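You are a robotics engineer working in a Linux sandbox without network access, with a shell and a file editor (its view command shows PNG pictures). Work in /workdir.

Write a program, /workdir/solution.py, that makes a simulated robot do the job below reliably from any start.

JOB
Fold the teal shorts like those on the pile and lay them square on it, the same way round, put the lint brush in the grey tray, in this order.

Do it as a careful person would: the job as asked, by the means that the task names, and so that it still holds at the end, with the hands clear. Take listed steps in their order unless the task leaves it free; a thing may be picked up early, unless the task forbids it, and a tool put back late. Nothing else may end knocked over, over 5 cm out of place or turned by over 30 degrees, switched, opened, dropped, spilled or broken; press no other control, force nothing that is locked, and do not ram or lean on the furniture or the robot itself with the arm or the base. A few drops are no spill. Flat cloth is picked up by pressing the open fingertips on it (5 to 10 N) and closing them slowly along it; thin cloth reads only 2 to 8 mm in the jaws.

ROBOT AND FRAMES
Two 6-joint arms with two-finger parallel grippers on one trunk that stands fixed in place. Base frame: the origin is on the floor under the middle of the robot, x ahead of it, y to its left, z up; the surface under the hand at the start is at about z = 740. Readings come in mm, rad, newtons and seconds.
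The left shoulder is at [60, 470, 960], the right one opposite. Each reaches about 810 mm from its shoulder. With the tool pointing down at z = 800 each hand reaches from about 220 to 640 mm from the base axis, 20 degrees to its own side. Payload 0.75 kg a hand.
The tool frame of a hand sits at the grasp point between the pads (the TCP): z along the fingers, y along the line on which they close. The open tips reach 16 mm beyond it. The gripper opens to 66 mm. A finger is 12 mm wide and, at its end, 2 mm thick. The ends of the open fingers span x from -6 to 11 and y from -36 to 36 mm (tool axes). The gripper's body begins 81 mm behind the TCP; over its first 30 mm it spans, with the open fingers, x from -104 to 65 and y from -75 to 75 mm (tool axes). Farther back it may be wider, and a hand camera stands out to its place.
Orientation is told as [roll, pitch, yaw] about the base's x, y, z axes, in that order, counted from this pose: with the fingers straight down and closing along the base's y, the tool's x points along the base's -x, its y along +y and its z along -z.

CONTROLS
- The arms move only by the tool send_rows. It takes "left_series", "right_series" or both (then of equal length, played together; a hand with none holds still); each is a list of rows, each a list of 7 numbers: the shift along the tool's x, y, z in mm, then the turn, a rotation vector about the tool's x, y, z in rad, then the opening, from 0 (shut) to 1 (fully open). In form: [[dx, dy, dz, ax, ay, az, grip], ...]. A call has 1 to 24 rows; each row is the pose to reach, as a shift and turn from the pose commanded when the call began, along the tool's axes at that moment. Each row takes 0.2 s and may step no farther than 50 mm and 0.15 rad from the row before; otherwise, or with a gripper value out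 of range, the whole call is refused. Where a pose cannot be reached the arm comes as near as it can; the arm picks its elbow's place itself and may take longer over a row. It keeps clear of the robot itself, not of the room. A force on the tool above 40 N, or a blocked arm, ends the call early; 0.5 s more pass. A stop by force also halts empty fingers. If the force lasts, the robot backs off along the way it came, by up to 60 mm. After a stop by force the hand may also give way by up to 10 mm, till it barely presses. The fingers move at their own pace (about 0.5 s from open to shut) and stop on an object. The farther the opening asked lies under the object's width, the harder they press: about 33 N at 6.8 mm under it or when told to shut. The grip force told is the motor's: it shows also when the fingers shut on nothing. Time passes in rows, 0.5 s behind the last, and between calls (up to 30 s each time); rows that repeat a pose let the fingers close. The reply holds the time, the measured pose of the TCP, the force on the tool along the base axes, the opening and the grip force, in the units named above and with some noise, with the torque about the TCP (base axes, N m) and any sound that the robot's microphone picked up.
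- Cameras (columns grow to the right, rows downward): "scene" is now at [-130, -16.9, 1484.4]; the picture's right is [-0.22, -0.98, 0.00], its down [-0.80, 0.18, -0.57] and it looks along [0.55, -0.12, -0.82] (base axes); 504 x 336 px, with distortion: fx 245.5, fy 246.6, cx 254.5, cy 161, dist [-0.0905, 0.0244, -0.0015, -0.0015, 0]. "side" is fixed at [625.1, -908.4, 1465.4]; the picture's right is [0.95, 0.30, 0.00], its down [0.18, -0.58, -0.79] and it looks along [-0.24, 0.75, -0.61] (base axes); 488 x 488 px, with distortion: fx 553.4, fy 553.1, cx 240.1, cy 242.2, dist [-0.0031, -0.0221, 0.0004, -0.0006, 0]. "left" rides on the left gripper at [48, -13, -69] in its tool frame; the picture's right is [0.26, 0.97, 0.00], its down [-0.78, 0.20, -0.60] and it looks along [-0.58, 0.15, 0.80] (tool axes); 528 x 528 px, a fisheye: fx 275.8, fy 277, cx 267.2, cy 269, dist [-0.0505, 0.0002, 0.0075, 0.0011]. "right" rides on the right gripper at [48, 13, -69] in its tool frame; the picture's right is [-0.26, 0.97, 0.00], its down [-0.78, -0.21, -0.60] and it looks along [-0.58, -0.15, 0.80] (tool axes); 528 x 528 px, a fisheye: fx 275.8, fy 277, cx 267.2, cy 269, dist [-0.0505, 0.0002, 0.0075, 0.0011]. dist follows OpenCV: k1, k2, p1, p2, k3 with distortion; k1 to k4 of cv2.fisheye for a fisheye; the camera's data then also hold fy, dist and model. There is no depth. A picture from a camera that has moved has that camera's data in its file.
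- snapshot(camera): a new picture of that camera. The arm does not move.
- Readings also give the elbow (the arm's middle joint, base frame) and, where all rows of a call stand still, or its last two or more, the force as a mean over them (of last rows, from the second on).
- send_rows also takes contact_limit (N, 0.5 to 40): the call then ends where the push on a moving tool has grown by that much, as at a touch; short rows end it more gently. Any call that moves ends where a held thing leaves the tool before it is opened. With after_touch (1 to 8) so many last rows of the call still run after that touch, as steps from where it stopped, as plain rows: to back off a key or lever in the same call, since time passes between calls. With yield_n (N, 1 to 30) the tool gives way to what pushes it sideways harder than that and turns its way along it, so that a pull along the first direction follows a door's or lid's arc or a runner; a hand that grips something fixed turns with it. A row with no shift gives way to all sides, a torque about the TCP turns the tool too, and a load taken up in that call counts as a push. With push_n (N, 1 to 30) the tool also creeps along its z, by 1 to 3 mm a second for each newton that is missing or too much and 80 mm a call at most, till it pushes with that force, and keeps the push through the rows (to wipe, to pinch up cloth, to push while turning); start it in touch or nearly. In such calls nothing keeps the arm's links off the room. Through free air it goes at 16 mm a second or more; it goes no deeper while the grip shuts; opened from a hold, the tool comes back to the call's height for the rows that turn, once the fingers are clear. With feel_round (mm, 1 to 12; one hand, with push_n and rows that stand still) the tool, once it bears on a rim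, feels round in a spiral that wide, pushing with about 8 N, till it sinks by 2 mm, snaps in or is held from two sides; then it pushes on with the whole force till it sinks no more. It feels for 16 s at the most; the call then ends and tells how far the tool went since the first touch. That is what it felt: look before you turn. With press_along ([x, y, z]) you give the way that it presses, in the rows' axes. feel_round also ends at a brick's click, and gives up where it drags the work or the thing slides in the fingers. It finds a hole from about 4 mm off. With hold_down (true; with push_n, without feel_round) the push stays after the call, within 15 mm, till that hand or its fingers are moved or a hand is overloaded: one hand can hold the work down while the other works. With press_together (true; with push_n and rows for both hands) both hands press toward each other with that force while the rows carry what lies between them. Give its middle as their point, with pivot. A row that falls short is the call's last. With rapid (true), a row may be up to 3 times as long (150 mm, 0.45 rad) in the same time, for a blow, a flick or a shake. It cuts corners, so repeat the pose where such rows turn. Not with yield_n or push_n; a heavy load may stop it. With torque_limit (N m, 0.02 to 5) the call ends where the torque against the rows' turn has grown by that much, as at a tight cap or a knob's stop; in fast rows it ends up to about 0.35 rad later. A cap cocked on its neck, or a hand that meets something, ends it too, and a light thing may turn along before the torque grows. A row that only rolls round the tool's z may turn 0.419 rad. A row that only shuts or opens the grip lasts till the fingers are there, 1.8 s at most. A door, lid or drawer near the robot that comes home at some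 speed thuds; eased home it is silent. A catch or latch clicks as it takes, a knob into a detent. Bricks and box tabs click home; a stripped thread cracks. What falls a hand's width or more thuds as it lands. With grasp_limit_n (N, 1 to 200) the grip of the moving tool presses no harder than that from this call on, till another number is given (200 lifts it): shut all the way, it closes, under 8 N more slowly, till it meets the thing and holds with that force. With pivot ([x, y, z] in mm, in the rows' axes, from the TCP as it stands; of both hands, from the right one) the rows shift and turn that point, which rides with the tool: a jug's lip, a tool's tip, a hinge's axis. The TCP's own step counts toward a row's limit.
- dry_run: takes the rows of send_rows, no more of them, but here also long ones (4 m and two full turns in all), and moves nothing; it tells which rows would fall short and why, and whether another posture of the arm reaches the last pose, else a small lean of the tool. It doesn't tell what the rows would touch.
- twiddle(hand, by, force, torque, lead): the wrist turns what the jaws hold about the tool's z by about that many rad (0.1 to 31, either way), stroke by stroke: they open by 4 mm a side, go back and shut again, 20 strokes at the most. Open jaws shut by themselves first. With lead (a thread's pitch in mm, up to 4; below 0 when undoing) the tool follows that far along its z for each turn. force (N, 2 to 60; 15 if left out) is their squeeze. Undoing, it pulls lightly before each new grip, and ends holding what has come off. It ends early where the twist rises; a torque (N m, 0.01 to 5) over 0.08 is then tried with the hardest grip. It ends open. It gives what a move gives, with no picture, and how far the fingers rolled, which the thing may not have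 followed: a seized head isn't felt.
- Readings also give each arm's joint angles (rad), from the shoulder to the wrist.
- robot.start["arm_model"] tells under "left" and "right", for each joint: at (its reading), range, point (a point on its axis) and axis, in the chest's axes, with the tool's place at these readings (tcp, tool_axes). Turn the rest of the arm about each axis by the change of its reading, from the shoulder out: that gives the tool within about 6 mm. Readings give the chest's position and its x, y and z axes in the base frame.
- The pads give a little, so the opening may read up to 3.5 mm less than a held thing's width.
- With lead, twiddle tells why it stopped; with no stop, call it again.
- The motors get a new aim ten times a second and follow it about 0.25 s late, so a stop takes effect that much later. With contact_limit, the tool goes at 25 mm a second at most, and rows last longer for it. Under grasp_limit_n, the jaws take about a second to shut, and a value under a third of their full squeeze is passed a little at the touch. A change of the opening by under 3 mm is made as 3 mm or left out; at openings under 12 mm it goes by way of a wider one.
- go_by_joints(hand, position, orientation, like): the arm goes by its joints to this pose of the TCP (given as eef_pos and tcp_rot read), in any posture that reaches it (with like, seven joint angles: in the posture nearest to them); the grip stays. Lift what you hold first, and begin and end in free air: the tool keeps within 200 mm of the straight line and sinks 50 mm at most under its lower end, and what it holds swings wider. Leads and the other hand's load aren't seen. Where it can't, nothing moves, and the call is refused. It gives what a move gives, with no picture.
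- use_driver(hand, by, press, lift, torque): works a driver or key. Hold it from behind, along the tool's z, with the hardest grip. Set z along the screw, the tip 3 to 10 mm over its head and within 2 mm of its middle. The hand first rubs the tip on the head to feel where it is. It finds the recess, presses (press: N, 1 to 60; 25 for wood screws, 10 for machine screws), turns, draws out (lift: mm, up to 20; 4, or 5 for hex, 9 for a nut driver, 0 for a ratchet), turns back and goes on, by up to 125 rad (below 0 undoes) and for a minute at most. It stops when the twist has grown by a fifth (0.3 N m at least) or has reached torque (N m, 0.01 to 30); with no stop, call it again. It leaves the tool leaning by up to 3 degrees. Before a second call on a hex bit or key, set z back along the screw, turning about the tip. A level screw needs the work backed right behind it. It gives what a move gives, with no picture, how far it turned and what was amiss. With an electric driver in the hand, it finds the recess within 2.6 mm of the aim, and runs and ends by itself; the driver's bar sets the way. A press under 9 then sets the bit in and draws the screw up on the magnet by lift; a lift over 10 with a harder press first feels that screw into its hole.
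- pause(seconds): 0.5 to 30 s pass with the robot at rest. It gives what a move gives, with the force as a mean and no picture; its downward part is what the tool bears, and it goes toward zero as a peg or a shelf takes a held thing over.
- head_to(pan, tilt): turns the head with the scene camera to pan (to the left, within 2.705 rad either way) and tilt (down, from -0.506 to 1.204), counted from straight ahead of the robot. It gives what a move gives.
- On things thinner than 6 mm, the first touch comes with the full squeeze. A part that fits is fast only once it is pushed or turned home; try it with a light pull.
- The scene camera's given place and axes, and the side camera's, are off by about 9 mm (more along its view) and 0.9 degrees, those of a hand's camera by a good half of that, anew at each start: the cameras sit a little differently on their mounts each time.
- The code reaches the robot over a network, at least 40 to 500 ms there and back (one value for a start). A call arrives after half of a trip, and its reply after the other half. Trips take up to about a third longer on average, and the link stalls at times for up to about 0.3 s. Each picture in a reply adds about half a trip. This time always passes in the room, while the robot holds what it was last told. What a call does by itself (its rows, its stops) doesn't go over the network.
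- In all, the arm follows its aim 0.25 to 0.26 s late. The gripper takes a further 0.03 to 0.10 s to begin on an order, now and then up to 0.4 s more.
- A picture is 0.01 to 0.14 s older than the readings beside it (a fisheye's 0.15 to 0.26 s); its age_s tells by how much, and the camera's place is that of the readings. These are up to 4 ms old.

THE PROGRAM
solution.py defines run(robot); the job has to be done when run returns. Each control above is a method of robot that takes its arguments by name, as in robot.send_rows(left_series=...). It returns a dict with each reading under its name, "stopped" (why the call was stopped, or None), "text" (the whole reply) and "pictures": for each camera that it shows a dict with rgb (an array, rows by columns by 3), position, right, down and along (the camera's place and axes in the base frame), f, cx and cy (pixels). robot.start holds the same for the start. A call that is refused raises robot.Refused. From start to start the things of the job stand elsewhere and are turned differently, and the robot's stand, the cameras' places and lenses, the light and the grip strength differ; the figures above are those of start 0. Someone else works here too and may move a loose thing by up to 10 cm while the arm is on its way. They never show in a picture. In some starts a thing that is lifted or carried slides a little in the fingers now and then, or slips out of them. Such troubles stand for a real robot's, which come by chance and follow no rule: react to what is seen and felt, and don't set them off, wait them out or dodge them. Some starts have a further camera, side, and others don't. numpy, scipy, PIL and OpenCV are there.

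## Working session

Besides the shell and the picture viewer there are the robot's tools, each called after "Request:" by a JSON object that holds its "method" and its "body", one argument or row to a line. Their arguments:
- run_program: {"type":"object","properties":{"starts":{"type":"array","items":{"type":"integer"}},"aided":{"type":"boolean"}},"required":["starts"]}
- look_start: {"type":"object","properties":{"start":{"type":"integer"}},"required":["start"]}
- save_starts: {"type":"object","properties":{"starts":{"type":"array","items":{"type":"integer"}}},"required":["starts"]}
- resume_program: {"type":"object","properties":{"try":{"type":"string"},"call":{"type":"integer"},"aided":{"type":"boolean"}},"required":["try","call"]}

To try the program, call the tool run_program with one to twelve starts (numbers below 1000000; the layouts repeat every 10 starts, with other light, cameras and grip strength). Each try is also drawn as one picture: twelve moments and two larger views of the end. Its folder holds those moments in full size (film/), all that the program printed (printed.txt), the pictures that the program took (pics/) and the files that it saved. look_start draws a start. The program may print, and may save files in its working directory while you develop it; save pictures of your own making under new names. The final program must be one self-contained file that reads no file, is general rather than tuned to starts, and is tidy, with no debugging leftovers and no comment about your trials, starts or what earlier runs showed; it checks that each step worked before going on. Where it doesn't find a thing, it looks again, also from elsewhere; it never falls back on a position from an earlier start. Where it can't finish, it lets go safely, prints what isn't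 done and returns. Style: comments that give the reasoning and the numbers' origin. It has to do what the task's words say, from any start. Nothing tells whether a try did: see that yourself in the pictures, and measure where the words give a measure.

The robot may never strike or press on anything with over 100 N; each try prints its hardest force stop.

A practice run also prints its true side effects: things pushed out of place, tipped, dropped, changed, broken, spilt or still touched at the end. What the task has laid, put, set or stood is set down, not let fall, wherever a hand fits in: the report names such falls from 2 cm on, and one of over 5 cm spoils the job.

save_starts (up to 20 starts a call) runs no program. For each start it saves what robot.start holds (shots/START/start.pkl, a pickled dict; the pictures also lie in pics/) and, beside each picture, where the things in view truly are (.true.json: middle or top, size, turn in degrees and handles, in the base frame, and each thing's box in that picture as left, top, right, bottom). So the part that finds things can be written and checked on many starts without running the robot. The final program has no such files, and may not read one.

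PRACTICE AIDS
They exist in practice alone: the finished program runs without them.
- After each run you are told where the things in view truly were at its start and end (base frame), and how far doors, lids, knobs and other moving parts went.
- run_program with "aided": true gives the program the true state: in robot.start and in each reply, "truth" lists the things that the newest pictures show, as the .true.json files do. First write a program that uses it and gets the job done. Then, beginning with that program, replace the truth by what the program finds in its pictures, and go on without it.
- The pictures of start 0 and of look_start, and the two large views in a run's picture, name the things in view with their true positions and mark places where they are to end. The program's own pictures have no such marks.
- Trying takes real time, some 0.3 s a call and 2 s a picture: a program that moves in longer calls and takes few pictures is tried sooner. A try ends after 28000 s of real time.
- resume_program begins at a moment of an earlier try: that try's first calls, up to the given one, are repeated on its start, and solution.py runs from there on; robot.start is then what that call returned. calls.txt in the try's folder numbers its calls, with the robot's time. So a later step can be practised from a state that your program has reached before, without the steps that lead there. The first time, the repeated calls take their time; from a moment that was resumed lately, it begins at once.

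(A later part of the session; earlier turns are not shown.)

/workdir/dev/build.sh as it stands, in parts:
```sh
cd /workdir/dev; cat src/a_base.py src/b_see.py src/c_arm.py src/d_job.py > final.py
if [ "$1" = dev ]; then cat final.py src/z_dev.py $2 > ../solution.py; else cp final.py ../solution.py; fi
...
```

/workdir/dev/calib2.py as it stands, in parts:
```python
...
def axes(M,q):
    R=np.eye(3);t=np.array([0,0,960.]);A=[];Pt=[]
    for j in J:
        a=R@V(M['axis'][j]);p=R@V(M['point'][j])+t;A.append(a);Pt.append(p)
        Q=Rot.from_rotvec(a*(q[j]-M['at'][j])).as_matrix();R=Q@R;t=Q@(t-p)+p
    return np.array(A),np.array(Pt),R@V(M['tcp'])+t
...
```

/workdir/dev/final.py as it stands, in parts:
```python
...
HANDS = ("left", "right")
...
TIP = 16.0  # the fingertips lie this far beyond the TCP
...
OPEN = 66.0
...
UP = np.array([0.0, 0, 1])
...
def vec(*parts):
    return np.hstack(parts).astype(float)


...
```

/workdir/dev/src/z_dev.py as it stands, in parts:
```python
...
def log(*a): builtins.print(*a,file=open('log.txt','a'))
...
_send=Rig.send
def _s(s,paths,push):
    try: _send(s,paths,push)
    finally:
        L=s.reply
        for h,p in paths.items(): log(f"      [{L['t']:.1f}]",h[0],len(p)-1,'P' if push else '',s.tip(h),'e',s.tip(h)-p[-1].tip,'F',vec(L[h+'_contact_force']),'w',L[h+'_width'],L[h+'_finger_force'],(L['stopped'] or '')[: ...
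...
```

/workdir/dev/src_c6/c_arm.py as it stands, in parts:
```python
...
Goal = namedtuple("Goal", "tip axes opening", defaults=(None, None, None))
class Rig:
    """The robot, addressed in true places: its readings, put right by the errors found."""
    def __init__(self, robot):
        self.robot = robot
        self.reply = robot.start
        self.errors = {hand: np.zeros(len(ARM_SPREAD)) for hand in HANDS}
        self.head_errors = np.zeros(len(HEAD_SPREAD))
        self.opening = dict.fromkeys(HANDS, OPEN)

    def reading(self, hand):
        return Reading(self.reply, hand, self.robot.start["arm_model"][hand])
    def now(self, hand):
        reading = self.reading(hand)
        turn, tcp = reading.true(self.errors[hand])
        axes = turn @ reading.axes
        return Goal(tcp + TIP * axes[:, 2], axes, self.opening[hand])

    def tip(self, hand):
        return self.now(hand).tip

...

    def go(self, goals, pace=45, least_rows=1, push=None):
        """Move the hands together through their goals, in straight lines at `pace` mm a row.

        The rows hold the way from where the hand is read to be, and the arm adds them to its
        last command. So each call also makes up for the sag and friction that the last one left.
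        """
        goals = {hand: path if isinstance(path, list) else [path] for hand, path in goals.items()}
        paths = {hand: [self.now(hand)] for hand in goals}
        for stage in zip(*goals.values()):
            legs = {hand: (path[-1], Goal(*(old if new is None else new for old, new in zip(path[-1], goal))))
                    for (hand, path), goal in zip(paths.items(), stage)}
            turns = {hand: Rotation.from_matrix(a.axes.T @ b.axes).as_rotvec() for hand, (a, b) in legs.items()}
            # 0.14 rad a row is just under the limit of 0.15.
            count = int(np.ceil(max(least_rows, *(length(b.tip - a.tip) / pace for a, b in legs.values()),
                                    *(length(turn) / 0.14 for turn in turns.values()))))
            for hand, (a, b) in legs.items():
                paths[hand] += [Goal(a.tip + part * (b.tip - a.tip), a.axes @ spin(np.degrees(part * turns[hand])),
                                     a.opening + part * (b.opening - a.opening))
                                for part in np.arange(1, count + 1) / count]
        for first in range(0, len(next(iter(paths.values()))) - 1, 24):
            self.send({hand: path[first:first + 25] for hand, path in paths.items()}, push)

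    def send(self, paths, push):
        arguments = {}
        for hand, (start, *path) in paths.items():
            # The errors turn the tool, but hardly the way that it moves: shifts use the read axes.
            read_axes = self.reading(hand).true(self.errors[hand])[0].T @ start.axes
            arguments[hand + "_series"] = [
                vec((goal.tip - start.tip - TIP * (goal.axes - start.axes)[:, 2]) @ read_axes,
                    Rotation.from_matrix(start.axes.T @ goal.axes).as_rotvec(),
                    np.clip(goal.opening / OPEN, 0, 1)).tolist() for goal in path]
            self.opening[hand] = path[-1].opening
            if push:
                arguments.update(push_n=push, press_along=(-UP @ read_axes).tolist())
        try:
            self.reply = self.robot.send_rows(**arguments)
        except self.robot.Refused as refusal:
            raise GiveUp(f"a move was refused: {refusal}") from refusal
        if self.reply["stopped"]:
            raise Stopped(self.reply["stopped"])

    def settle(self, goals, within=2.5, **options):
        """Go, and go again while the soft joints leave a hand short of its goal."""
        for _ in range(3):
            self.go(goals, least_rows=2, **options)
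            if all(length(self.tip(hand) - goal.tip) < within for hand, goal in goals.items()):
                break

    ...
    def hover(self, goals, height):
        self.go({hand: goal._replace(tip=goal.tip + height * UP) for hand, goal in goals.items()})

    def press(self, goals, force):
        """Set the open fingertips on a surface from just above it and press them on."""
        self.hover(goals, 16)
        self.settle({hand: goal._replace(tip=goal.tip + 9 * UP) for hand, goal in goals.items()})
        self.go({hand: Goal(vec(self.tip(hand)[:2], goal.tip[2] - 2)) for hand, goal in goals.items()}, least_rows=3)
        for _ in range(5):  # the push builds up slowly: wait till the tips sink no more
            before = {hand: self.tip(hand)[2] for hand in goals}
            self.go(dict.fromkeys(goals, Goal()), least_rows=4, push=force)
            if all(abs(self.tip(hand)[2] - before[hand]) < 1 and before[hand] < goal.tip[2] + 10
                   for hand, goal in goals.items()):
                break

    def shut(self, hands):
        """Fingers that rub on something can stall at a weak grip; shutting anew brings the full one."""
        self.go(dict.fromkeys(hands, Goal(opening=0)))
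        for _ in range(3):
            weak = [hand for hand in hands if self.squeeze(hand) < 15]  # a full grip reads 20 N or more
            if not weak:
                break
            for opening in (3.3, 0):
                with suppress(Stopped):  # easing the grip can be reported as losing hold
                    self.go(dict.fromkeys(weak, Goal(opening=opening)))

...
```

```bash
cd /workdir/dev; cat src/b_see.py; cat src/z_dev.py; cat x_log.py
```

```text
# ---------------------------------------------------------------- seeing

MAP_ORIGIN = np.array([100.0, -790.0])  # top views cover the whole table
MAP_STEP = 3.0
MAP_SHAPE = (280, 527)
TABLE_COLOUR = np.array([160, 145, 120], np.float32)


class View:
    """A picture together with the place of the camera that took it."""

    def __init__(self, picture):
        self.lens = picture
        self.position = vec(picture["position"])
        self.axes = np.array([picture["right"], picture["down"], picture["along"]], float)
        # Colour is judged by ratios, which shadows leave alone; +4 keeps black from being noisy.
        self.rgb = cv2.GaussianBlur(picture["rgb"][..., :3].astype(np.float32), (0, 0), 0.8) + 4
        # Each camera has its own cast and exposure: scale them so that the table is always alike.
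        grid = np.mgrid[250:850:15, -650:650:15].reshape(2, -1).T
        rgb = self.colours(self.project(np.column_stack([grid, np.full(len(grid), TABLE)])))
        table = rgb[:, (np.abs(tealness(rgb) + 0.15) < 0.3) & (rgb[1] > 75)]
        if table.size > 60:
            self.rgb *= TABLE_COLOUR / np.median(table, axis=1)

    def moved(self, turn, position):
        view = copy.copy(self)
        view.axes, view.position = self.axes @ turn.T, position
        return view

    def project(self, points):
        """Pixels of the points; far outside the picture for those that the lens does not see."""
        x, y, z = np.moveaxis((points - self.position) @ self.axes.T, -1, 0)
        k = self.lens["dist"]
        if self.lens["model"] == "fisheye":
            r = np.hypot(x, y) + 1e-9
            angle = np.arctan2(r, z)
            scale = angle * np.polyval([k[3], k[2], k[1], k[0], 1], angle ** 2) / r
            u, v, seen = x * scale, y * scale, angle < 1.4
        else:
            a, b = x / np.maximum(z, 1), y / np.maximum(z, 1)
            r2 = a * a + b * b
            scale = np.polyval([k[4], k[1], k[0], 1], r2)
            u = a * scale + 2 * k[2] * a * b + k[3] * (r2 + 2 * a * a)
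            v = b * scale + 2 * k[3] * a * b + k[2] * (r2 + 2 * b * b)
            seen = r2 < 3
        pixels = np.stack([self.lens["f"] * u + self.lens["cx"], self.lens["fy"] * v + self.lens["cy"]], -1)
        return np.where(seen[..., None], pixels, -1e4)

    def colours(self, pixels):
        """Red, green and blue at these pixels; nearly black outside the picture."""
        where = [pixels[..., 1], pixels[..., 0]]
        return np.array([map_coordinates(self.rgb[..., c], where, order=1, cval=4) for c in range(3)])

    def top_view(self, height):
        grid = MAP_ORIGIN + MAP_STEP * np.moveaxis(np.indices(MAP_SHAPE), 0, -1)
        return self.colours(self.project(np.dstack([grid, np.full(MAP_SHAPE, height)])))

    def edges(self, points, normals, radius, is_inside):
        """Look across an expected outline, `radius` pixels each way, for where the table begins."""
        pixels = self.project(points)
        along = self.project(points + np.cross(normals, UP)) - pixels
        across = along[:, ::-1] * (1, -1) / (np.linalg.norm(along, axis=1, keepdims=True) + 1e-9)
        across *= np.sign(((self.project(points + normals) - pixels) * across).sum(1))[:, None]
        offsets = np.arange(-radius - 2, radius + 2.1, 0.25)
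        rgb = self.colours(pixels[:, None] + offsets[None, :, None] * across[:, None])
        # The step is placed by a measure that is linear in the light, so blur does not shift it.
        # It falls by about 100 from teal to the table, and by about 30 from grey.
        excess = (rgb[1] + rgb[2]) / 2 - rgb[0]
        drop = (excess[:, :-16] - excess[:, 16:]) * is_inside(rgb)[:, :-16] * is_table(rgb)[:, 16:]
        found = drop.max(1) > (25 if is_inside is is_teal else 12)
        weights = np.maximum(drop - 0.8 * drop.max(1, keepdims=True), 0)
        weights *= np.abs(np.arange(drop.shape[1]) - drop.argmax(1)[:, None]) < 8
        offset = (weights * offsets[8:-8]).sum(1) / (weights.sum(1) + 1e-9)
        return found, (pixels + offset[:, None] * across)[found], across[found]


def tealness(rgb):
    """About 0.8 on the shorts, 0 on anything grey and -0.2 on the table."""
    return np.log(np.sqrt(rgb[1] * rgb[2]) / rgb[0])


def is_teal(rgb):
    return (tealness(rgb) > 0.3) & (rgb[1] > 45)


def is_red(rgb):
    return (np.log(rgb[0] / rgb[1]) > 0.45) & (rgb[0] > 40)  # 0.65 to 1 on the brush's pad, 0.1 on the table


def is_grey(rgb):
    return (np.abs(tealness(rgb) - 0.05) < 0.15) & (rgb[1] > 12)


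def is_table(rgb):
    """Not teal, and brighter than the black robot and the tray."""
    return (tealness(rgb) < 0.15) & (rgb[0] > 80)


def best_match(evidence, outline, yaws, near=None, within=0):
    """Where an outline best fits a top view that is +1 on the thing, -1 off it, 0 where unknown.

    The inside and a rim of 24 mm round it count alike, so part of a larger patch scores badly.
    The score is 1 at best.
    """
    radius = int(np.linalg.norm(outline, axis=1).max() / MAP_STEP) + 10
    grid = MAP_ORIGIN + MAP_STEP * np.moveaxis(np.indices(MAP_SHAPE), 0, -1)
    allowed = 1 if near is None else np.linalg.norm(grid - near, axis=-1) < within
    best = (-1, None)
    for yaw in yaws:
        inside = np.zeros((2 * radius + 1,) * 2, np.uint8)
        corners = Frame((0, 0), yaw).at(outline)[:, ::-1] / MAP_STEP + radius
        cv2.fillPoly(inside, [np.int32(np.round(corners * 16))], 1, shift=4)
        rim = cv2.dilate(inside, cv2.getStructuringElement(cv2.MORPH_ELLIPSE, (17, 17))) - inside
        pattern = np.float32(inside / inside.sum() - rim / rim.sum()) / 2
        score = cv2.filter2D(np.float32(evidence), -1, pattern, borderType=cv2.BORDER_CONSTANT) * allowed
        cell = np.unravel_index(score.argmax(), MAP_SHAPE)
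        if score[cell] > best[0]:
            best = (float(score[cell]), Frame(grid[cell], yaw))
    return best


def teal_evidence(view, height):
    rgb = view.top_view(height)
    return is_teal(rgb) * 1.0 - is_table(rgb)


def fit_edges(model, guess, spread, radii, is_inside=is_teal):
    """Adjust the numbers of a model till its outlines lie on the edges in the pictures.

    model(numbers) gives (view, points, normals) for each picture; spread says how far off the
    guess may be. Returns the numbers and, for each picture, which points lie on an edge.
    """
    guess = numbers = vec(guess)
    for radius in radii:
        edges = [view.edges(points, normals, radius, is_inside) for view, points, normals in model(numbers)]

        def misses(trial):
            return [((view.project(points[found]) - pixels) * across).sum(1)
                    for (view, points, _), (found, pixels, across) in zip(model(trial), edges)]

        def cost(trial):
            # Cauchy's loss drops wrong edges; neighbours err alike, so each counts a third.
            miss, scale = np.hstack(misses(trial)), max(1.0, radius / 4)
            robust = np.sign(miss) * scale * np.sqrt(np.log1p((miss / scale) ** 2))
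            return vec(robust / 3, (trial - guess) / spread)

        numbers = least_squares(cost, numbers, x_scale=spread, diff_step=None, ftol=1e-3).x
    on_edge = []
    for (found, _, _), miss in zip(edges, misses(numbers)):
        found[found] = np.abs(miss) < 2.5
        on_edge.append(found)
    return numbers, on_edge


def placed(frame, points, normals, height):
    """An outline laid out on the table, in three dimensions."""
    return (np.column_stack([frame.at(points), np.broadcast_to(height, len(points))]),
            np.column_stack([normals @ frame.axes, np.zeros(len(points))]))


def find_shorts(view, outline, least_score=0.6):
    score, frame = best_match(teal_evidence(view, CLOTH), outline + (LENGTH / 2, 0), range(-30, 31, 2))
    return Frame(frame.at((LENGTH / 2, 0)), frame.yaw) if score > least_score else None


def fit_part(view, guess, edge, radii):
    """The shorts' place as told by a part of their edge; the rest may be lifted or askew."""
    points, normals = trace(edge, closed=False)
    numbers, _ = fit_edges(lambda n: [(view, *placed(Frame(n[:2], n[2]), points, normals, CLOTH))],
                           vec(guess.xy, guess.yaw), vec(30, 30, 5), radii)
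    return Frame(numbers[:2], numbers[2])


def fit_fold(view, shorts, guess=(10, 10)):
    """How far the fold lies left of the middle seam, at the waistband and at the crotch."""
    part = np.linspace(0.05, 0.95, 30)

    def model(numbers):
        points = np.column_stack([-INSEAM[-1, 0] * part, np.interp(part, (0, 1), numbers)])
        return [(view, *placed(shorts, points, np.tile((0.0, 1), (len(part), 1)), CLOTH + 4))]

    numbers, (on_edge,) = fit_edges(model, guess, vec(60, 60), (14, 6, 3))
    return numbers if on_edge.sum() >= 10 else None


def find_folded_shorts(view):
    """The shorts folded once: the lower half's place, and the fold's offsets from its seam."""
    shorts = find_shorts(view, FOLDED_OUTLINE)
    if shorts is None:
        return None
    shorts = fit_part(view, shorts, RIGHT_EDGE, (6, 3, 2))
    offsets = fit_fold(view, shorts)
    return None if offsets is None else (shorts, offsets)


def fit_block(view, frame, top, foot, is_inside):
    """Fit a thing that stands on the table; top and foot are (points, normals, height).

    Sides that face the camera end at its foot, the others at its top.
    """
    facing = ((view.position[:2] - frame.at(top[0])) * (top[1] @ frame.axes)).sum(1) > 0
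    points, heights = np.where(facing[:, None], foot[0], top[0]), np.where(facing, foot[1], top[2])
    numbers, (on_edge,) = fit_edges(lambda n: [(view, *placed(Frame(n[:2], n[2]), points, top[1], heights))],
                                    vec(frame.xy, frame.yaw), vec(30, 30, 10), (6, 3, 2), is_inside)
    return Frame(numbers[:2], numbers[2]) if on_edge.mean() > 0.3 else None


def find_pile(view, near, top=PILE_TOP):
    score, frame = best_match(teal_evidence(view, (TABLE + top) / 2), PILE_OUTLINE, range(-45, 55, 3), near, 200)
    if score < 0.45:
        return None
    points, normals = trace(PILE_OUTLINE)
    # The pairs' edges are rounded, so they stand out 9 mm from top and foot.
    return fit_block(view, frame, (points, normals, top - 9), (Frame(*LOWER_PAIR).at(points), TABLE + 9), is_teal)


def sticks_out(view, frame, outline, top, margin):
    """Whether more than 5 cm2 of teal lie near an outline, but over `margin` outside it."""
    # Seen at a slant, a thick thing hides the table as far as its top's shadow from the camera.
    foot = frame.at(outline)
    shadow = view.position[:2] + (foot - view.position[:2]) * (view.position[2] - TABLE) / (view.position[2] - top)
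    cells = (np.vstack([foot, shadow]) - MAP_ORIGIN)[:, ::-1] / MAP_STEP
    outside = cv2.fillConvexPoly(np.ones(MAP_SHAPE, np.uint8), cv2.convexHull(np.int32(np.round(cells))), 0)
    distance = cv2.distanceTransform(outside, cv2.DIST_L2, 3) * MAP_STEP
    return np.sum(is_teal(view.top_view(TABLE)) & (distance > margin) & (distance < margin + 15)) * MAP_STEP ** 2 > 500


def find_tray(view, near=None):
    """The tray is a grey oblong on the yellowish table."""
    rgb = view.top_view((TABLE + TRAY_RIM) / 2)
    blueness = np.log(rgb[2] / rgb[0])
    table = is_table(rgb) & ~is_red(rgb) & (blueness < np.percentile(blueness[is_table(rgb)], 20) + 0.15)
    grey = ~table & ~is_teal(rgb) & (rgb[1] > 12) & (rgb[0] < 1.3 * rgb[1])
    score, frame = best_match(grey * 1.0 - table, box(TRAY_HALF), range(-90, 90, 3), near, 140)
    if score < (0.55 if near is None else 0.35):  # the brush may hide part of it
        return None
    points, normals = trace(box(TRAY_HALF), 5)
    return fit_block(view, frame, (points, normals, TRAY_RIM), (points, TABLE), is_grey)


def find_brush(view):
    """The red pad gives place and line; the white handle tells which way round it lies."""
    rgb = view.top_view(TABLE + 21)
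    _, labels, stats, _ = cv2.connectedComponentsWithStats(np.uint8(is_red(rgb)))
    areas = stats[1:, cv2.CC_STAT_AREA] * MAP_STEP ** 2
    if not len(areas) or not 1500 < areas.max() < 6000:
        return None
    cells = MAP_ORIGIN + MAP_STEP * np.argwhere(labels == 1 + areas.argmax())
    line = heading(np.linalg.eigh(np.cov(cells.T))[1][:, 1])
    handle = np.column_stack([np.linspace(60, 115, 12), np.zeros(12)])

    def whiteness(yaw):
        spots = np.column_stack([Frame(cells.mean(0), yaw).at(handle), np.full(12, TABLE + 12)])
        return np.mean(view.colours(view.project(spots)).min(0))

    pad = Frame(cells.mean(0), max((line, line + 180), key=whiteness))
    return Frame(pad.at((-BRUSH_PAD, 0)), wrap(pad.yaw))


def brush_lies_at(view, brush):
    """From close by only the pad's end at the handle is sure to show: it must be where expected."""
    def red(along):
        spots = brush.at([(x, y) for x in along for y in (-9, 0, 9)])
        return is_red(view.colours(view.project(np.column_stack([spots, np.full(len(spots), TABLE + 21)])))).mean()

    return red((-22, -28)) > 0.7 and red((8, 14)) < 0.3




# ================= DEV ONLY =================
import builtins, pickle, traceback, time
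np.set_printoptions(precision=1,suppress=True,linewidth=220)
def log(*a): builtins.print(*a,file=open('log.txt','a'))
DEV={'shots':[],'rig':None,'truth':{},'step':''}
def fmt(x):
    if isinstance(x,Frame): return f'F({x.xy[0]:.0f},{x.xy[1]:.0f},{x.yaw:.1f})'
    if isinstance(x,(tuple,list)): return '('+','.join(map(fmt,x))+')'
    if isinstance(x,(np.ndarray,)): return str(x)
    if isinstance(x,(bool,np.bool_)): return str(x)
    if isinstance(x,(float,int)): return f'{x:.1f}'
    if isinstance(x,str) or x is None: return str(x)
    return ''
def truth_line(T):
    o=[]
    for t in T:
        if t['name']=='teal shorts': o.append(f"SH {np.int32(t['own_corners']).tolist()} n{np.int32(t['neck']).tolist()} top{t['top_z']:.0f}".replace(', ',','))
        if t['name']=='folded teal shorts': o.append(f"P({t['centre'][0]:.0f},{t['centre'][1]:.0f},{t['yaw']+90:.0f})")
        if t['name']=='lint brush': o.append(f"B({t['centre'][0]:.0f},{t['centre'][1]:.0f},{t['centre'][2]:.0f},{t['yaw']:.0f},t{t['tilt']})")
        if t['name']=='grey tray': o.append(f"T({t['centre'][0]:.0f},{t['centre'][1]:.0f},{t['yaw']+90:.0f})")
    return ' '.join(o)
class Spy:
    def __init__(s,r): s.r=r
    def __getattr__(s,n): return getattr(s.r,n)
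    def snapshot(s,camera):
        o=s.r.snapshot(camera=camera);rig=DEV['rig']
        DEV['shots'].append((camera,{k:v for k,v in o['pictures'][camera].items() if k!='rgb'},{**{k:v for k,v in rig.reply.items() if k not in('pictures','text')},'truth':o.get('truth'),'step':DEV['step'],'errors':rig.errors,'head_errors':rig.head_errors}))
        pickle.dump(DEV['shots'],open('shots.pkl','wb'))
        l=truth_line(o.get('truth') or [])
        if camera=='scene' and l!=DEV.get('last'): log('   #%d'%(len(DEV['shots'])-1),l);DEV['last']=l
        return o
_init=Rig.__init__
def _i(s,robot): _init(s,Spy(robot));DEV['rig']=s
Rig.__init__=_i
_send=Rig.send
def _s(s,paths,push):
    try: _send(s,paths,push)
    finally:
        L=s.reply
        for h,p in paths.items(): log(f"      [{L['t']:.1f}]",h[0],len(p)-1,'P' if push else '',s.tip(h),'e',s.tip(h)-p[-1].tip,'F',vec(L[h+'_contact_force']),'w',L[h+'_width'],L[h+'_finger_force'],(L['stopped'] or '')[:90])
Rig.send=_s
def side():
    if 'side' in DEV['rig'].robot.start['pictures']: DEV['rig'].robot.snapshot('side')
def _wrap(name,pics=0):
    f=globals()[name]
    def g(*a,**k):
        old=DEV['step'];quiet=name.startswith(('fi','plan','brush_l'))
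        if not quiet: DEV['step']=name;log('>',name,*map(fmt,a))
        try: r=f(*a,**k)
        except Exception as e: log('!',name,repr(e));raise
        else:
            log('<',name,fmt(r))
            if pics: side()
            if pics>1: DEV['rig'].look()
            return r
        finally: DEV['step']=old
    globals()[name]=g
for n in 'calibrate find_shorts fit_part fit_fold find_pile find_brush find_tray plan_meeting pinch take_hem_corner turn_up pull_within_reach take_crease take_brush set_down brush_lies_at slide_pile push_pile lay_on_pile drag put_brush_in_tray carry_brush let_go'.split(): _wrap(n)
for n in 'take_side_seam fold_lengthwise slide_shorts return_pile'.split(): _wrap(n,2)
_hold=check_hold
def check_hold(rig):
    _hold(rig)
_run=run
def run(robot):
    t=time.time()
    try: _run(robot)
    except Exception: log(traceback.format_exc());raise
    rig=DEV['rig'];p=[q for q in DEV['shots'] if q[0]=='scene'][-1][2]['truth']
    pile=find_pile(rig.look(),(550,-450),PILE_TOP+14)
    if pile:
        tip=vec(pile.at((-30,0)),1000);rig.go({'right':Goal(tip,leaning('right',tip,tool(pile.yaw),0))});rig.look('right');rig.park()
    log('END',time.time()-t)
_fp=fit_part
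def fit_part(view,guess,edge,radii):
    r=_fp(view,guess,edge,radii)
    if edge is WAIST_END: log('WAIST',guess.local(r.xy),round(r.yaw-guess.yaw,1))
    return r
```

```bash
cd /workdir/dev; cp -r src src_c7; python3 - <<'EOF'
import re
p='src/c_arm.py'; s=open(p).read()
s=s.replace("""        self.opening = dict.fromkeys(HANDS, OPEN)

    def reading""","""        self.felt_height = dict.fromkeys(HANDS, 0.0)  # what touches have added to the fingertips' height
        self.opening = dict.fromkeys(HANDS, OPEN)

    def reading""")
s=s.replace("return Goal(tcp + TIP * axes[:, 2], axes, self.opening[hand])","return Goal(tcp + TIP * axes[:, 2] + self.felt_height[hand] * UP, axes, self.opening[hand])")
s=s.replace("def go(self, goals, pace=45, least_rows=1, push=None):","def go(self, goals, pace=45, least_rows=1, push=None, touch=None):")
s=s.replace("""        last command. So each call also makes up for the sag and friction that the last one left.
""","""        last command. So each call also makes up for the sag and friction that the last one left.
        `push` is a downward force to keep up, `touch` one at which to stop (N).
""")
s=s.replace("for hand, path in paths.items()}, push)","for hand, path in paths.items()}, push, touch)")
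s=s.replace("""    def send(self, paths, push):
        arguments = {}
""","""    def send(self, paths, push, touch):
        arguments = {"contact_limit": touch} if touch else {}
""")
old=s[s.index("    def press(self"):s.index("    def shut(self")]
new='''    def press(self, goals, force):
        """Set the open fingertips on a surface from just above it and press them on."""
        self.hover(goals, 18)
        # The arm can be as stiff as 9 N/mm and stops 0.25 s late, so the last mm are taken slowly.
        with suppress(Stopped):
            self.settle({hand: goal._replace(tip=goal.tip + 10 * UP) for hand, goal in goals.items()}, touch=20)
            self.go({hand: Goal(vec(self.tip(hand)[:2], goal.tip[2] - 2)) for hand, goal in goals.items()}, 2, touch=20)
        for _ in range(5):  # the push builds up slowly: wait till the tips sink no more
            before = {hand: self.tip(hand)[2] for hand in goals}
            self.go(dict.fromkeys(goals, Goal()), least_rows=4, push=force)
            if all(abs(self.tip(hand)[2] - before[hand]) < 1 and before[hand] < goal.tip[2] + 10
                   for hand, goal in goals.items()):
                break
        # The tips sink into cloth by 2.5 mm, give or take 3; the rest is an error in their height.
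        for hand, goal in goals.items():
            miss = np.clip(goal.tip[2] - 2.5 - self.tip(hand)[2], -12, 12)
            self.felt_height[hand] += miss - np.clip(miss, -3, 3)

'''
s=s.replace(old,new)
open(p,'w').write(s)
p='src/z_dev.py'; s=open(p).read()
s=s.replace("def _s(s,paths,push):\n    try: _send(s,paths,push)","def _s(s,paths,push,touch):\n    try: _send(s,paths,push,touch)")
s=s.replace("'P' if push else ''","'P' if push else 'T' if touch else ''")
s+='''
_press=Rig.press
def _p(s,goals,force):
    _press(s,goals,force); log('FELT',{h:round(float(v),1) for h,v in s.felt_height.items()})
Rig.press=_p
'''
open(p,'w').write(s)
p='src/d_job.py'; s=open(p).read()
open(p,'w').write(s)
EOF
sh build.sh dev x_log.py; cat sm.sh; cat ev.py; ls /workdir | head -50
```

```text
1185 final.py
for d in $(ls -d /workdir/runs/$1_start* | sort -t t -k3 -n); do echo ${d##*start} $(grep -E '^< (fit_fold)|^!|^> (push_pile|carry_brush)' $d/log.txt | sed 's/< fit_fold//; s/> push_pile .*\[ *0 -1\]/L/; s/> push_pile .*\[1 0\]/N/; s/> push_pile .*/R/; s/> carry_brush *\([a-z]\).*/B\1/; s/\(^!.\{30\}\).*/\1/' | tr '\n' ' ') $(sed -n '/> take_crease/,/< take_crease/p' $d/log.txt | grep -E '\] [lr] 3 .* w [0-9]+\.' | awk '$(NF-1)<20{printf "%s%s/%d ",$2,$(NF-1),$NF}'); done
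from an import *
run=sys.argv[1];ims=[];lab=[]
for d in sorted(glob.glob(f'/workdir/runs/{run}_start*'),key=lambda d:int(d.split('start')[1])):
    s=int(d.split("start")[1]);t=Try(run,s)
    if not t.idx("take_crease"): continue
    I=t.idx('lay_on_pile')+[0];n=len(t.sh)-1
    C,top=t.corners(n);P=t.pile(n);L=P.local(C[:,:2]);c=P.local(t.truth(n,'teal shorts')['centre'][:2])
    print(s,'Lh,Rh,Rw,Lw,neck',' '.join(f'({a:.0f},{b:.0f})' for a,b in L),'c',c,'top',top)
    i=n if t.sh[n][0]=='right' else t.idx('')[-1]
    im=t.crop(i,t.mine(P),790,(190,190),1)[...,::-1].copy()
    cv2.rectangle(im,(190-158,190-139),(190+158,190+139),(0,0,255),1);ims.append(im);lab.append(str(s))
mont(ims,'/tmp/a.png',4,.85,lab)
__pycache__
dev
pics
runs
shots
solution.py
start0
```

Request:
{"method": "run_program", "body": {
  "starts": [228,300,301,302,303,304,305,306,307,309],
  "aided": true
}}

```text
start 228: the program ran to its end; ended at 289 s after 212 calls; force stops 0; side effects: none; picture: runs/030_start228/film.png
truly, at the start (base frame, mm): teal shorts middle [453.0, 110.0, 743.0], its own corners (two of the hem, then the upper outer ends) [[215.0, 427.0, 746.0], [215.0, -207.0, 746.0], [694.0, -89.0, 747.0], [694.0, 304.0, 751.0]], the middle of its top edge [695.0, 110.0, 742.0], 100% lying open; lint brush middle [285.0, -400.0, 751.0], turned -69.0 degrees; spare tray top [408.0, 530.0, 744.0], turned -116.0 degrees; grey tray middle [408.0, 530.0, 754.0], turned -116.0 degrees; folded teal shorts middle [576.0, -376.0, 764.0], turned -99.0 degrees; folded teal shorts middle [571.0, -370.0, 748.0], turned -101.0 degrees
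truly, at the end (base frame, mm): teal shorts middle [548.0, -340.0, 781.0], its own corners (two of the hem, then the upper outer ends) [[575.0, -524.0, 764.0], [616.0, -512.0, 776.0], [704.0, -395.0, 776.0], [696.0, -409.0, 788.0]], the middle of its top edge [712.0, -215.0, 791.0], 33% lying open; lint brush middle [419.0, 520.0, 755.0], turned 155.0 degrees; spare tray top [408.0, 530.0, 744.0], turned -116.0 degrees; grey tray middle [408.0, 530.0, 754.0], turned -116.0 degrees; folded teal shorts middle [571.0, -362.0, 764.0], turned -94.0 degrees

start 300: the program ran to its end; ended at 281 s after 189 calls; force stops 0; side effects: none; picture: runs/030_start300/film.png
truly, at the start (base frame, mm): teal shorts middle [503.0, -40.0, 743.0], its own corners (two of the hem, then the upper outer ends) [[265.0, 277.0, 746.0], [265.0, -357.0, 746.0], [744.0, -239.0, 747.0], [744.0, 154.0, 751.0]], the middle of its top edge [745.0, -40.0, 742.0], 100% lying open; lint brush middle [282.0, -457.0, 751.0], turned -87.0 degrees; spare tray top [545.0, 351.0, 744.0], turned -80.0 degrees; grey tray middle [545.0, 351.0, 754.0], turned -80.0 degrees
truly, at the end (base frame, mm): teal shorts middle [545.0, -521.0, 781.0], its own corners (two of the hem, then the upper outer ends) [[606.0, -677.0, 774.0], [652.0, -683.0, 775.0], [724.0, -520.0, 776.0], [707.0, -538.0, 789.0]], the middle of its top edge [666.0, -347.0, 790.0], 33% lying open; lint brush middle [553.0, 348.0, 755.0], turned -172.0 degrees; spare tray top [545.0, 353.0, 744.0], turned -81.0 degrees; folded teal shorts middle [574.0, -537.0, 764.0], turned -79.0 degrees; folded teal shorts middle [568.0, -535.0, 748.0], turned -82.0 degrees; grey tray middle [545.0, 353.0, 754.0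], turned -81.0 degrees

start 301: the program ran to its end; ended at 272 s after 199 calls; force stops 0; side effects: none; picture: runs/030_start301/film.png
truly, at the start (base frame, mm): teal shorts middle [453.0, 110.0, 743.0], its own corners (two of the hem, then the upper outer ends) [[215.0, 427.0, 746.0], [215.0, -207.0, 746.0], [694.0, -89.0, 747.0], [694.0, 304.0, 751.0]], the middle of its top edge [695.0, 110.0, 742.0], 100% lying open; lint brush middle [264.0, -344.0, 751.0], turned -124.0 degrees; spare tray top [380.0, 541.0, 744.0], turned -61.0 degrees; grey tray middle [380.0, 541.0, 754.0], turned -61.0 degrees; folded teal shorts middle [531.0, -381.0, 764.0], turned -85.0 degrees; folded teal shorts middle [524.0, -376.0, 748.0], turned -88.0 degrees
truly, at the end (base frame, mm): teal shorts middle [498.0, -346.0, 781.0], its own corners (two of the hem, then the upper outer ends) [[532.0, -508.0, 773.0], [597.0, -507.0, 776.0], [666.0, -380.0, 773.0], [655.0, -391.0, 788.0]], the middle of its top edge [639.0, -199.0, 794.0], 32% lying open; lint brush middle [381.0, 538.0, 755.0], turned -151.0 degrees; spare tray top [379.0, 540.0, 744.0], turned -61.0 degrees; grey tray middle [379.0, 540.0, 754.0], turned -61.0 degrees; folded teal shorts middle [517.0, -366.0, 764.0], turned -86.0 degrees; folded teal shorts middle [511.0, -362.0, 748.0], turned -89.0 degrees

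start 302: the program ran to its end; ended at 360 s after 224 calls; force stops 0; side effects: none; picture: runs/030_start302/film.png
truly, at the start (base frame, mm): teal shorts middle [453.0, 10.0, 743.0], its own corners (two of the hem, then the upper outer ends) [[215.0, 327.0, 746.0], [215.0, -307.0, 746.0], [694.0, -189.0, 747.0], [694.0, 204.0, 751.0]], the middle of its top edge [695.0, 10.0, 742.0], 100% lying open; lint brush middle [245.0, -437.0, 751.0], turned -101.0 degrees; spare tray top [333.0, 407.0, 744.0], turned -78.0 degrees; grey tray middle [333.0, 407.0, 754.0], turned -78.0 degrees; folded teal shorts middle [469.0, -484.0, 764.0], turned -81.0 degrees; folded teal shorts middle [462.0, -480.0, 748.0], turned -84.0 degrees
truly, at the end (base frame, mm): teal shorts middle [447.0, -473.0, 781.0], its own corners (two of the hem, then the upper outer ends) [[508.0, -607.0, 773.0], [534.0, -645.0, 768.0], [623.0, -488.0, 775.0], [602.0, -491.0, 798.0]], the middle of its top edge [572.0, -305.0, 791.0], 33% lying open; lint brush middle [346.0, 407.0, 755.0], turned -168.0 degrees; spare tray top [333.0, 407.0, 744.0], turned -78.0 degrees; grey tray middle [333.0, 407.0, 754.0], turned -78.0 degrees; folded teal shorts middle [475.0, -484.0, 764.0], turned -79.0 degrees; folded teal shorts middle [469.0, -481.0, 748.0], turned -82.0 degrees

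start 303: the program ran to its end; ended at 271 s after 195 calls; force stops 0; side effects: none; picture: runs/030_start303/film.png
truly, at the start (base frame, mm): teal shorts middle [503.0, 60.0, 743.0], its own corners (two of the hem, then the upper outer ends) [[265.0, 377.0, 746.0], [265.0, -257.0, 746.0], [745.0, -138.0, 747.0], [744.0, 255.0, 751.0]], the middle of its top edge [745.0, 60.0, 742.0], 100% lying open; lint brush middle [298.0, -362.0, 751.0], turned -84.0 degrees; spare tray top [609.0, 457.0, 744.0], turned -57.0 degrees; grey tray middle [609.0, 457.0, 754.0], turned -57.0 degrees
truly, at the end (base frame, mm): teal shorts middle [582.0, -451.0, 781.0], its own corners (two of the hem, then the upper outer ends) [[648.0, -601.0, 773.0], [693.0, -610.0, 777.0], [754.0, -468.0, 774.0], [739.0, -476.0, 795.0]], the middle of its top edge [706.0, -288.0, 793.0], 32% lying open; lint brush middle [612.0, 452.0, 755.0], turned -146.0 degrees; spare tray top [609.0, 457.0, 744.0], turned -57.0 degrees; folded teal shorts middle [604.0, -458.0, 764.0], turned -78.0 degrees; folded teal shorts middle [598.0, -454.0, 748.0], turned -80.0 degrees; grey tray middle [609.0, 457.0, 754.0], turned -57.0 degrees

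start 304: the program ran to its end; ended at 289 s after 205 calls; force stops 0; side effects: none; picture: runs/030_start304/film.png
truly, at the start (base frame, mm): teal shorts middle [453.0, 110.0, 743.0], its own corners (two of the hem, then the upper outer ends) [[215.0, 427.0, 746.0], [215.0, -207.0, 746.0], [694.0, -89.0, 747.0], [694.0, 304.0, 751.0]], the middle of its top edge [695.0, 110.0, 742.0], 100% lying open; lint brush middle [282.0, -419.0, 751.0], turned -90.0 degrees; spare tray top [467.0, 529.0, 744.0], turned -90.0 degrees; grey tray middle [467.0, 529.0, 754.0], turned -90.0 degrees
truly, at the end (base frame, mm): teal shorts middle [534.0, -399.0, 781.0], its own corners (two of the hem, then the upper outer ends) [[603.0, -537.0, 773.0], [646.0, -542.0, 777.0], [707.0, -412.0, 774.0], [690.0, -420.0, 792.0]], the middle of its top edge [648.0, -234.0, 793.0], 31% lying open; lint brush middle [482.0, 528.0, 755.0], turned -180.0 degrees; spare tray top [467.0, 529.0, 744.0], turned -90.0 degrees; grey tray middle [467.0, 529.0, 754.0], turned -90.0 degrees; folded teal shorts middle [554.0, -413.0, 764.0], turned -75.0 degrees; folded teal shorts middle [548.0, -410.0, 748.0], turned -78.0 degrees

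start 305: the program ran to its end; ended at 296 s after 208 calls; force stops 0; side effects: none; picture: runs/030_start305/film.png
truly, at the start (base frame, mm): teal shorts middle [503.0, 60.0, 743.0], its own corners (two of the hem, then the upper outer ends) [[265.0, 377.0, 746.0], [265.0, -257.0, 746.0], [744.0, -139.0, 747.0], [744.0, 254.0, 751.0]], the middle of its top edge [745.0, 60.0, 742.0], 100% lying open; lint brush middle [354.0, -441.0, 751.0], turned -128.0 degrees; spare tray top [560.0, 508.0, 744.0], turned -60.0 degrees
truly, at the end (base frame, mm): teal shorts middle [622.0, -425.0, 781.0], its own corners (two of the hem, then the upper outer ends) [[706.0, -578.0, 778.0], [748.0, -560.0, 778.0], [792.0, -428.0, 774.0], [785.0, -447.0, 785.0]], the middle of its top edge [737.0, -258.0, 792.0], 33% lying open; lint brush middle [564.0, 505.0, 755.0], turned -150.0 degrees; spare tray top [559.0, 508.0, 744.0], turned -60.0 degrees; grey tray middle [559.0, 508.0, 754.0], turned -60.0 degrees

start 306: the program ran to its end; ended at 318 s after 200 calls; force stops 0; side effects: none; picture: runs/030_start306/film.png
truly, at the start (base frame, mm): teal shorts middle [453.0, 60.0, 743.0], its own corners (two of the hem, then the upper outer ends) [[215.0, 377.0, 746.0], [215.0, -257.0, 746.0], [694.0, -139.0, 747.0], [694.0, 254.0, 751.0]], the middle of its top edge [695.0, 60.0, 742.0], 100% lying open; lint brush middle [250.0, -435.0, 751.0], turned -86.0 degrees; spare tray top [540.0, 489.0, 744.0], turned -68.0 degrees; folded teal shorts middle [500.0, -438.0, 764.0], turned -95.0 degrees; folded teal shorts middle [494.0, -432.0, 748.0], turned -98.0 degrees; grey tray middle [540.0, 489.0, 754.0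], turned -68.0 degrees
truly, at the end (base frame, mm): teal shorts middle [466.0, -417.0, 781.0], its own corners (two of the hem, then the upper outer ends) [[520.0, -578.0, 774.0], [553.0, -583.0, 779.0], [628.0, -462.0, 773.0], [617.0, -475.0, 784.0]], the middle of its top edge [614.0, -282.0, 795.0], 32% lying open; lint brush middle [541.0, 485.0, 755.0], turned -158.0 degrees; spare tray top [536.0, 489.0, 744.0], turned -68.0 degrees; folded teal shorts middle [488.0, -436.0, 764.0], turned -88.0 degrees; folded teal shorts middle [482.0, -432.0, 748.0], turned -90.0 degrees; grey tray middle [536.0, 489.0, 754.0], turned -68.0 degrees

start 307: the program ran to its end; ended at 491 s after 273 calls; force stops 3, the hardest at 45 N; side effects: none; picture: runs/030_start307/film.png
truly, at the start (base frame, mm): teal shorts middle [503.0, 110.0, 743.0], its own corners (two of the hem, then the upper outer ends) [[265.0, 427.0, 746.0], [265.0, -207.0, 746.0], [745.0, -88.0, 747.0], [744.0, 305.0, 751.0]], the middle of its top edge [745.0, 110.0, 742.0], 100% lying open; lint brush middle [388.0, -326.0, 751.0], turned -112.0 degrees; spare tray top [441.0, 556.0, 744.0], turned -104.0 degrees; grey tray middle [441.0, 556.0, 754.0], turned -104.0 degrees
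truly, at the end (base frame, mm): teal shorts middle [590.0, -383.0, 782.0], its own corners (two of the hem, then the upper outer ends) [[632.0, -552.0, 770.0], [692.0, -549.0, 776.0], [758.0, -415.0, 774.0], [748.0, -420.0, 791.0]], the middle of its top edge [728.0, -230.0, 792.0], 32% lying open; lint brush middle [443.0, 555.0, 755.0], turned 166.0 degrees; spare tray top [441.0, 556.0, 744.0], turned -104.0 degrees; grey tray middle [441.0, 556.0, 754.0], turned -104.0 degrees

start 309: the program ran to its end; ended at 310 s after 204 calls; force stops 0; side effects: none; picture: runs/030_start309/film.png
truly, at the start (base frame, mm): teal shorts middle [453.0, 10.0, 743.0], its own corners (two of the hem, then the upper outer ends) [[215.0, 327.0, 746.0], [215.0, -307.0, 746.0], [694.0, -189.0, 747.0], [694.0, 204.0, 751.0]], the middle of its top edge [695.0, 10.0, 742.0], 100% lying open; lint brush middle [284.0, -496.0, 751.0], turned -77.0 degrees; spare tray top [377.0, 450.0, 744.0], turned -90.0 degrees; grey tray middle [377.0, 450.0, 754.0], turned -90.0 degrees
truly, at the end (base frame, mm): teal shorts middle [530.0, -475.0, 782.0], its own corners (two of the hem, then the upper outer ends) [[592.0, -610.0, 773.0], [643.0, -627.0, 777.0], [708.0, -466.0, 775.0], [691.0, -502.0, 783.0]], the middle of its top edge [649.0, -312.0, 797.0], 33% lying open; lint brush middle [387.0, 447.0, 755.0], turned 180.0 degrees; spare tray top [377.0, 450.0, 744.0], turned -90.0 degrees; grey tray middle [377.0, 450.0, 754.0], turned -90.0 degrees; folded teal shorts middle [557.0, -493.0, 764.0], turned -75.0 degrees; folded teal shorts middle [550.0, -490.0, 748.0], turned -78.0 degrees
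```

```bash
cd /workdir/dev; python3 ev.py 030; sh sm.sh 030; for d in ../runs/030_start*; do echo ${d##*start} $(grep FELT $d/log.txt | tail -1) $(cat $d/printed.txt); done; grep -n -B6 -A4 -i "force\|block" ../runs/030_start307/log.txt | cut -c1-200 | head -90
```

```text
228 Lh,Rh,Rw,Lw,neck (15,-161) (55,-146) (135,-24) (128,-38) (130,156) c [-24.  20.] top 803.0
300 Lh,Rh,Rw,Lw,neck (5,-144) (49,-158) (150,-12) (130,-26) (127,169) c [-25.  21.] top 803.0
301 Lh,Rh,Rw,Lw,neck (5,-143) (70,-146) (148,-24) (136,-35) (133,158) c [-18.  21.] top 810.0
302 Lh,Rh,Rw,Lw,neck (9,-127) (27,-169) (145,-32) (123,-31) (129,157) c [-25.  16.] top 803.0
303 Lh,Rh,Rw,Lw,neck (13,-149) (55,-167) (145,-41) (128,-46) (135,145) c [-20.  11.] top 817.0
304 Lh,Rh,Rw,Lw,neck (15,-132) (55,-148) (148,-39) (130,-42) (137,149) c [-16.  19.] top 808.0
305 Lh,Rh,Rw,Lw,neck (28,-148) (73,-141) (148,-23) (136,-40) (135,155) c [-17.  21.] top 806.0
306 Lh,Rh,Rw,Lw,neck (27,-143) (60,-149) (139,-31) (128,-43) (131,150) c [-21.  20.] top 801.0
307 Lh,Rh,Rw,Lw,neck (-3,-157) (57,-161) (139,-36) (128,-40) (131,151) c [-24.  16.] top 820.0
309 Lh,Rh,Rw,Lw,neck (4,-122) (48,-152) (153,-13) (127,-43) (136,151) c [-21.  24.] top 807.0
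228 [111.8 106.9] [ 95. 100.] [-11.3 -14.2] [-12.8 -17.5] [ -2.4 -12.3] [-6.2 -7.8] L Br N Bl l6.4/21 r7.1/29
300 [91.2 94.3] [-10.2 -9.9] [ -9.6 -17.8] [-12. -9.] [-8.2 0.6] L L N Br Bl l7.7/24 r8.0/28
301 [103. 102.3] [97.3 99.6] [ 92.4 100. ] [-15. -10.6] [-15.7 -14.9] [-10.1 -6.3] [-14.5 -1.6] L Br Bl l7.1/26 r7.1/28
302 [78.3 89.7] [-14. -12.2] [-13.6 -20.9] [-11.8 -8.8] [-7.7 2. ] L L Br Bl l7.7/19 r7.8/19
303 [ 93.9 101.2] [-9.1 -4.8] [-11.4 -15.7] [-13.3 -9.5] [-10.8 0.1] L L N Br Bl l7.5/30 r6.7/26
304 [82.7 93.7] [-13.6 -7.8] [-13. -17.7] [-13.1 -9.6] [-13.2 -2.1] L Br N L Bl ! carry_brush Stopped('stopped Bl l8.0/15 r8.5/21
305 [92.5 93.4] [-15.1 -12. ] [-15.7 -17.9] [-9.8 -8.3] Br [-15. -5.] L N L Br Bl l8.1/17 r11.1/20
306 [93.3 99. ] [-12.2 -6.5] [-13.9 -13.6] [-8.9 -7.7] [-13.5 -3.6] L Br N L N Bl l7.3/26 r7.9/27
307 [81.8 86.8] [-14.6 -7.8] [-15.7 -14.7] [-11.4 -5.9] Br [-15.4 -4.9] L N ! push_pile Stopped("stopped in N ! push_pile Stopped("stopped in N ! push_pile Stopped("stopped in N L N Br Bl ! set_down Stopped('stopped in ! carry_brush Stopped('stopped Bl l8.3/13 r8.6/22
309 [85.8 96.7] [-14.1 -15.8] [-14.5 -17.5] [ -9. -11.2] [-15.8 -6. ] L L N Br Bl l8.1/19 r8.8/16
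228 FELT {'left': -5.1, 'right': -1.2}
300 FELT {'left': 0.7, 'right': 0.0}
301 FELT {'left': 0.0, 'right': 0.0}
302 FELT {'left': 0.0, 'right': -2.5}
303 FELT {'left': 0.3, 'right': 0.0}
304 FELT {'left': 1.0, 'right': -0.2}
305 FELT {'left': 0.0, 'right': 0.0}
306 FELT {'left': -0.8, 'right': -0.1}
307 FELT {'left': 0.0, 'right': -3.9}
309 FELT {'left': 0.0, 'right': -0.7}
228-< find_brush F(280,-593,-96.7)
229-> push_pile  F(444,-374,6.8) F(619,-402,3.4) [-149.    46.7] [1 0]
230-      [275.9] r 9  [ 259.1 -345.6  785. ] e [2.9 3.6 3. ] F [0.4 1.6 3.4] w 63.7 0.1 
231-      [277.5] r 3  [ 254.4 -346.7  761.2] e [-6.7  1.8  9.2] F [-5.8 -3.1  7.2] w 63.7 0.1 
232-      [278.6] r 2  [ 254.4 -346.4  761.1] e [-6.8  2.1  9.1] F [-6.3 -3.3  8.1] w 63.7 0.1 
233-      [279.7] r 2  [ 254.5 -346.4  761.1] e [-6.6  2.1  9.1] F [-6.1 -4.4  7.7] w 63.7 0.0 
234:      [281.2] r 19  [ 261.4 -344.7  758.6] e [-206.1   18.9    6.6] F [ 8.6  0.3 -3.3] w 63.7 0.0 stopped in row 3 (right hand): the force on the tool passed its limit at 45 N (the reading
235:! push_pile Stopped("stopped in row 3 (right hand): the force on the tool passed its limit at 45 N (the readings are from after the stop) (hand on the robot's body); the commanded pose is now the 
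236-      [284.2] r 10  [ 293.5 -596.9 1003.6] e [ 3.5 -9.4 -6.4] F [-4.6  2.6 -4.4] w 63.7 0.0 
237-< find_pile F(444,-374,6.7)
238-< find_brush F(280,-593,-96.6)
239-> push_pile  F(444,-374,6.7) F(619,-402,3.3) [-149.    46.4] [1 0]
240-      [288.9] r 9  [ 260.3 -344.6  792.6] e [ 3.9  4.7 10.6] F [1.4 1.2 3.3] w 63.7 0.0 
241-      [290.5] r 3  [ 256.8 -343.4  764.3] e [-4.5  5.3 12.3] F [0.6 1.6 2.9] w 63.7 0.0 
242-      [291.7] r 2  [ 256.6 -343.5  763.5] e [-4.7  5.2 11.5] F [1.2 1.8 2.4] w 63.7 0.2 
243-      [292.9] r 2  [ 256.3 -343.7  763.4] e [-5.   5.  11.4] F [0.9 0.8 3.1] w 63.7 0.0 
244:      [294.8] r 19  [ 256.3 -343.2  760.4] e [-211.1   20.7    8.4] F [-0.7 -0.8  6.1] w 63.7 0.1 stopped in row 4 (right hand): the force on the tool passed its limit at 45 N (the reading
245:! push_pile Stopped("stopped in row 4 (right hand): the force on the tool passed its limit at 45 N (the readings are from after the stop) (hand on the robot's body); the commanded pose is now the 
246-      [297.8] r 10  [ 290.8 -599.7 1005.3] e [  0.8 -12.2  -4.7] F [-4.3  1.9 -3.8] w 63.7 0.0 
247-< find_pile F(444,-374,6.7)
248-< find_brush F(280,-593,-96.7)
249-> push_pile  F(444,-374,6.7) F(619,-402,3.4) [-149.    46.5] [1 0]
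250-      [302.5] r 9  [ 260.2 -344.3  787.6] e [4.  4.9 5.6] F [1.4 0.8 4.1] w 63.7 0.0 
251-      [304.1] r 3  [ 256.5 -345.3  765.1] e [-4.7  3.3 13.1] F [1.2 0.6 2.2] w 63.7 0.0 
252-      [305.2] r 2  [ 256.3 -345.4  765. ] e [-5.   3.2 13. ] F [0.7 1.  2.4] w 63.7 0.0 
253-      [306.4] r 2  [ 255.9 -345.5  764.8] e [-5.3  3.  12.8] F [0.  0.4 1.6] w 63.7 0.0 
254:      [308.4] r 19  [ 256.  -344.6  760. ] e [-211.4   19.2    8. ] F [-0.1 -0.8  4.8] w 63.7 0.2 stopped in row 4 (right hand): the force on the tool passed its limit at 45 N (the reading
255:! push_pile Stopped("stopped in row 4 (right hand): the force on the tool passed its limit at 45 N (the readings are from after the stop) (hand on the robot's body); the commanded pose is now the 
256-      [311.4] r 10  [ 288.4 -599.8 1006.5] e [ -1.6 -12.3  -3.5] F [-5.3  2.  -5. ] w 63.7 0.0 
257-< find_pile F(444,-374,6.8)
258-< find_brush F(280,-593,-96.7)
259-> push_pile  F(444,-374,6.8) F(619,-402,3.4) [-149.    46.8] [1 0]
```

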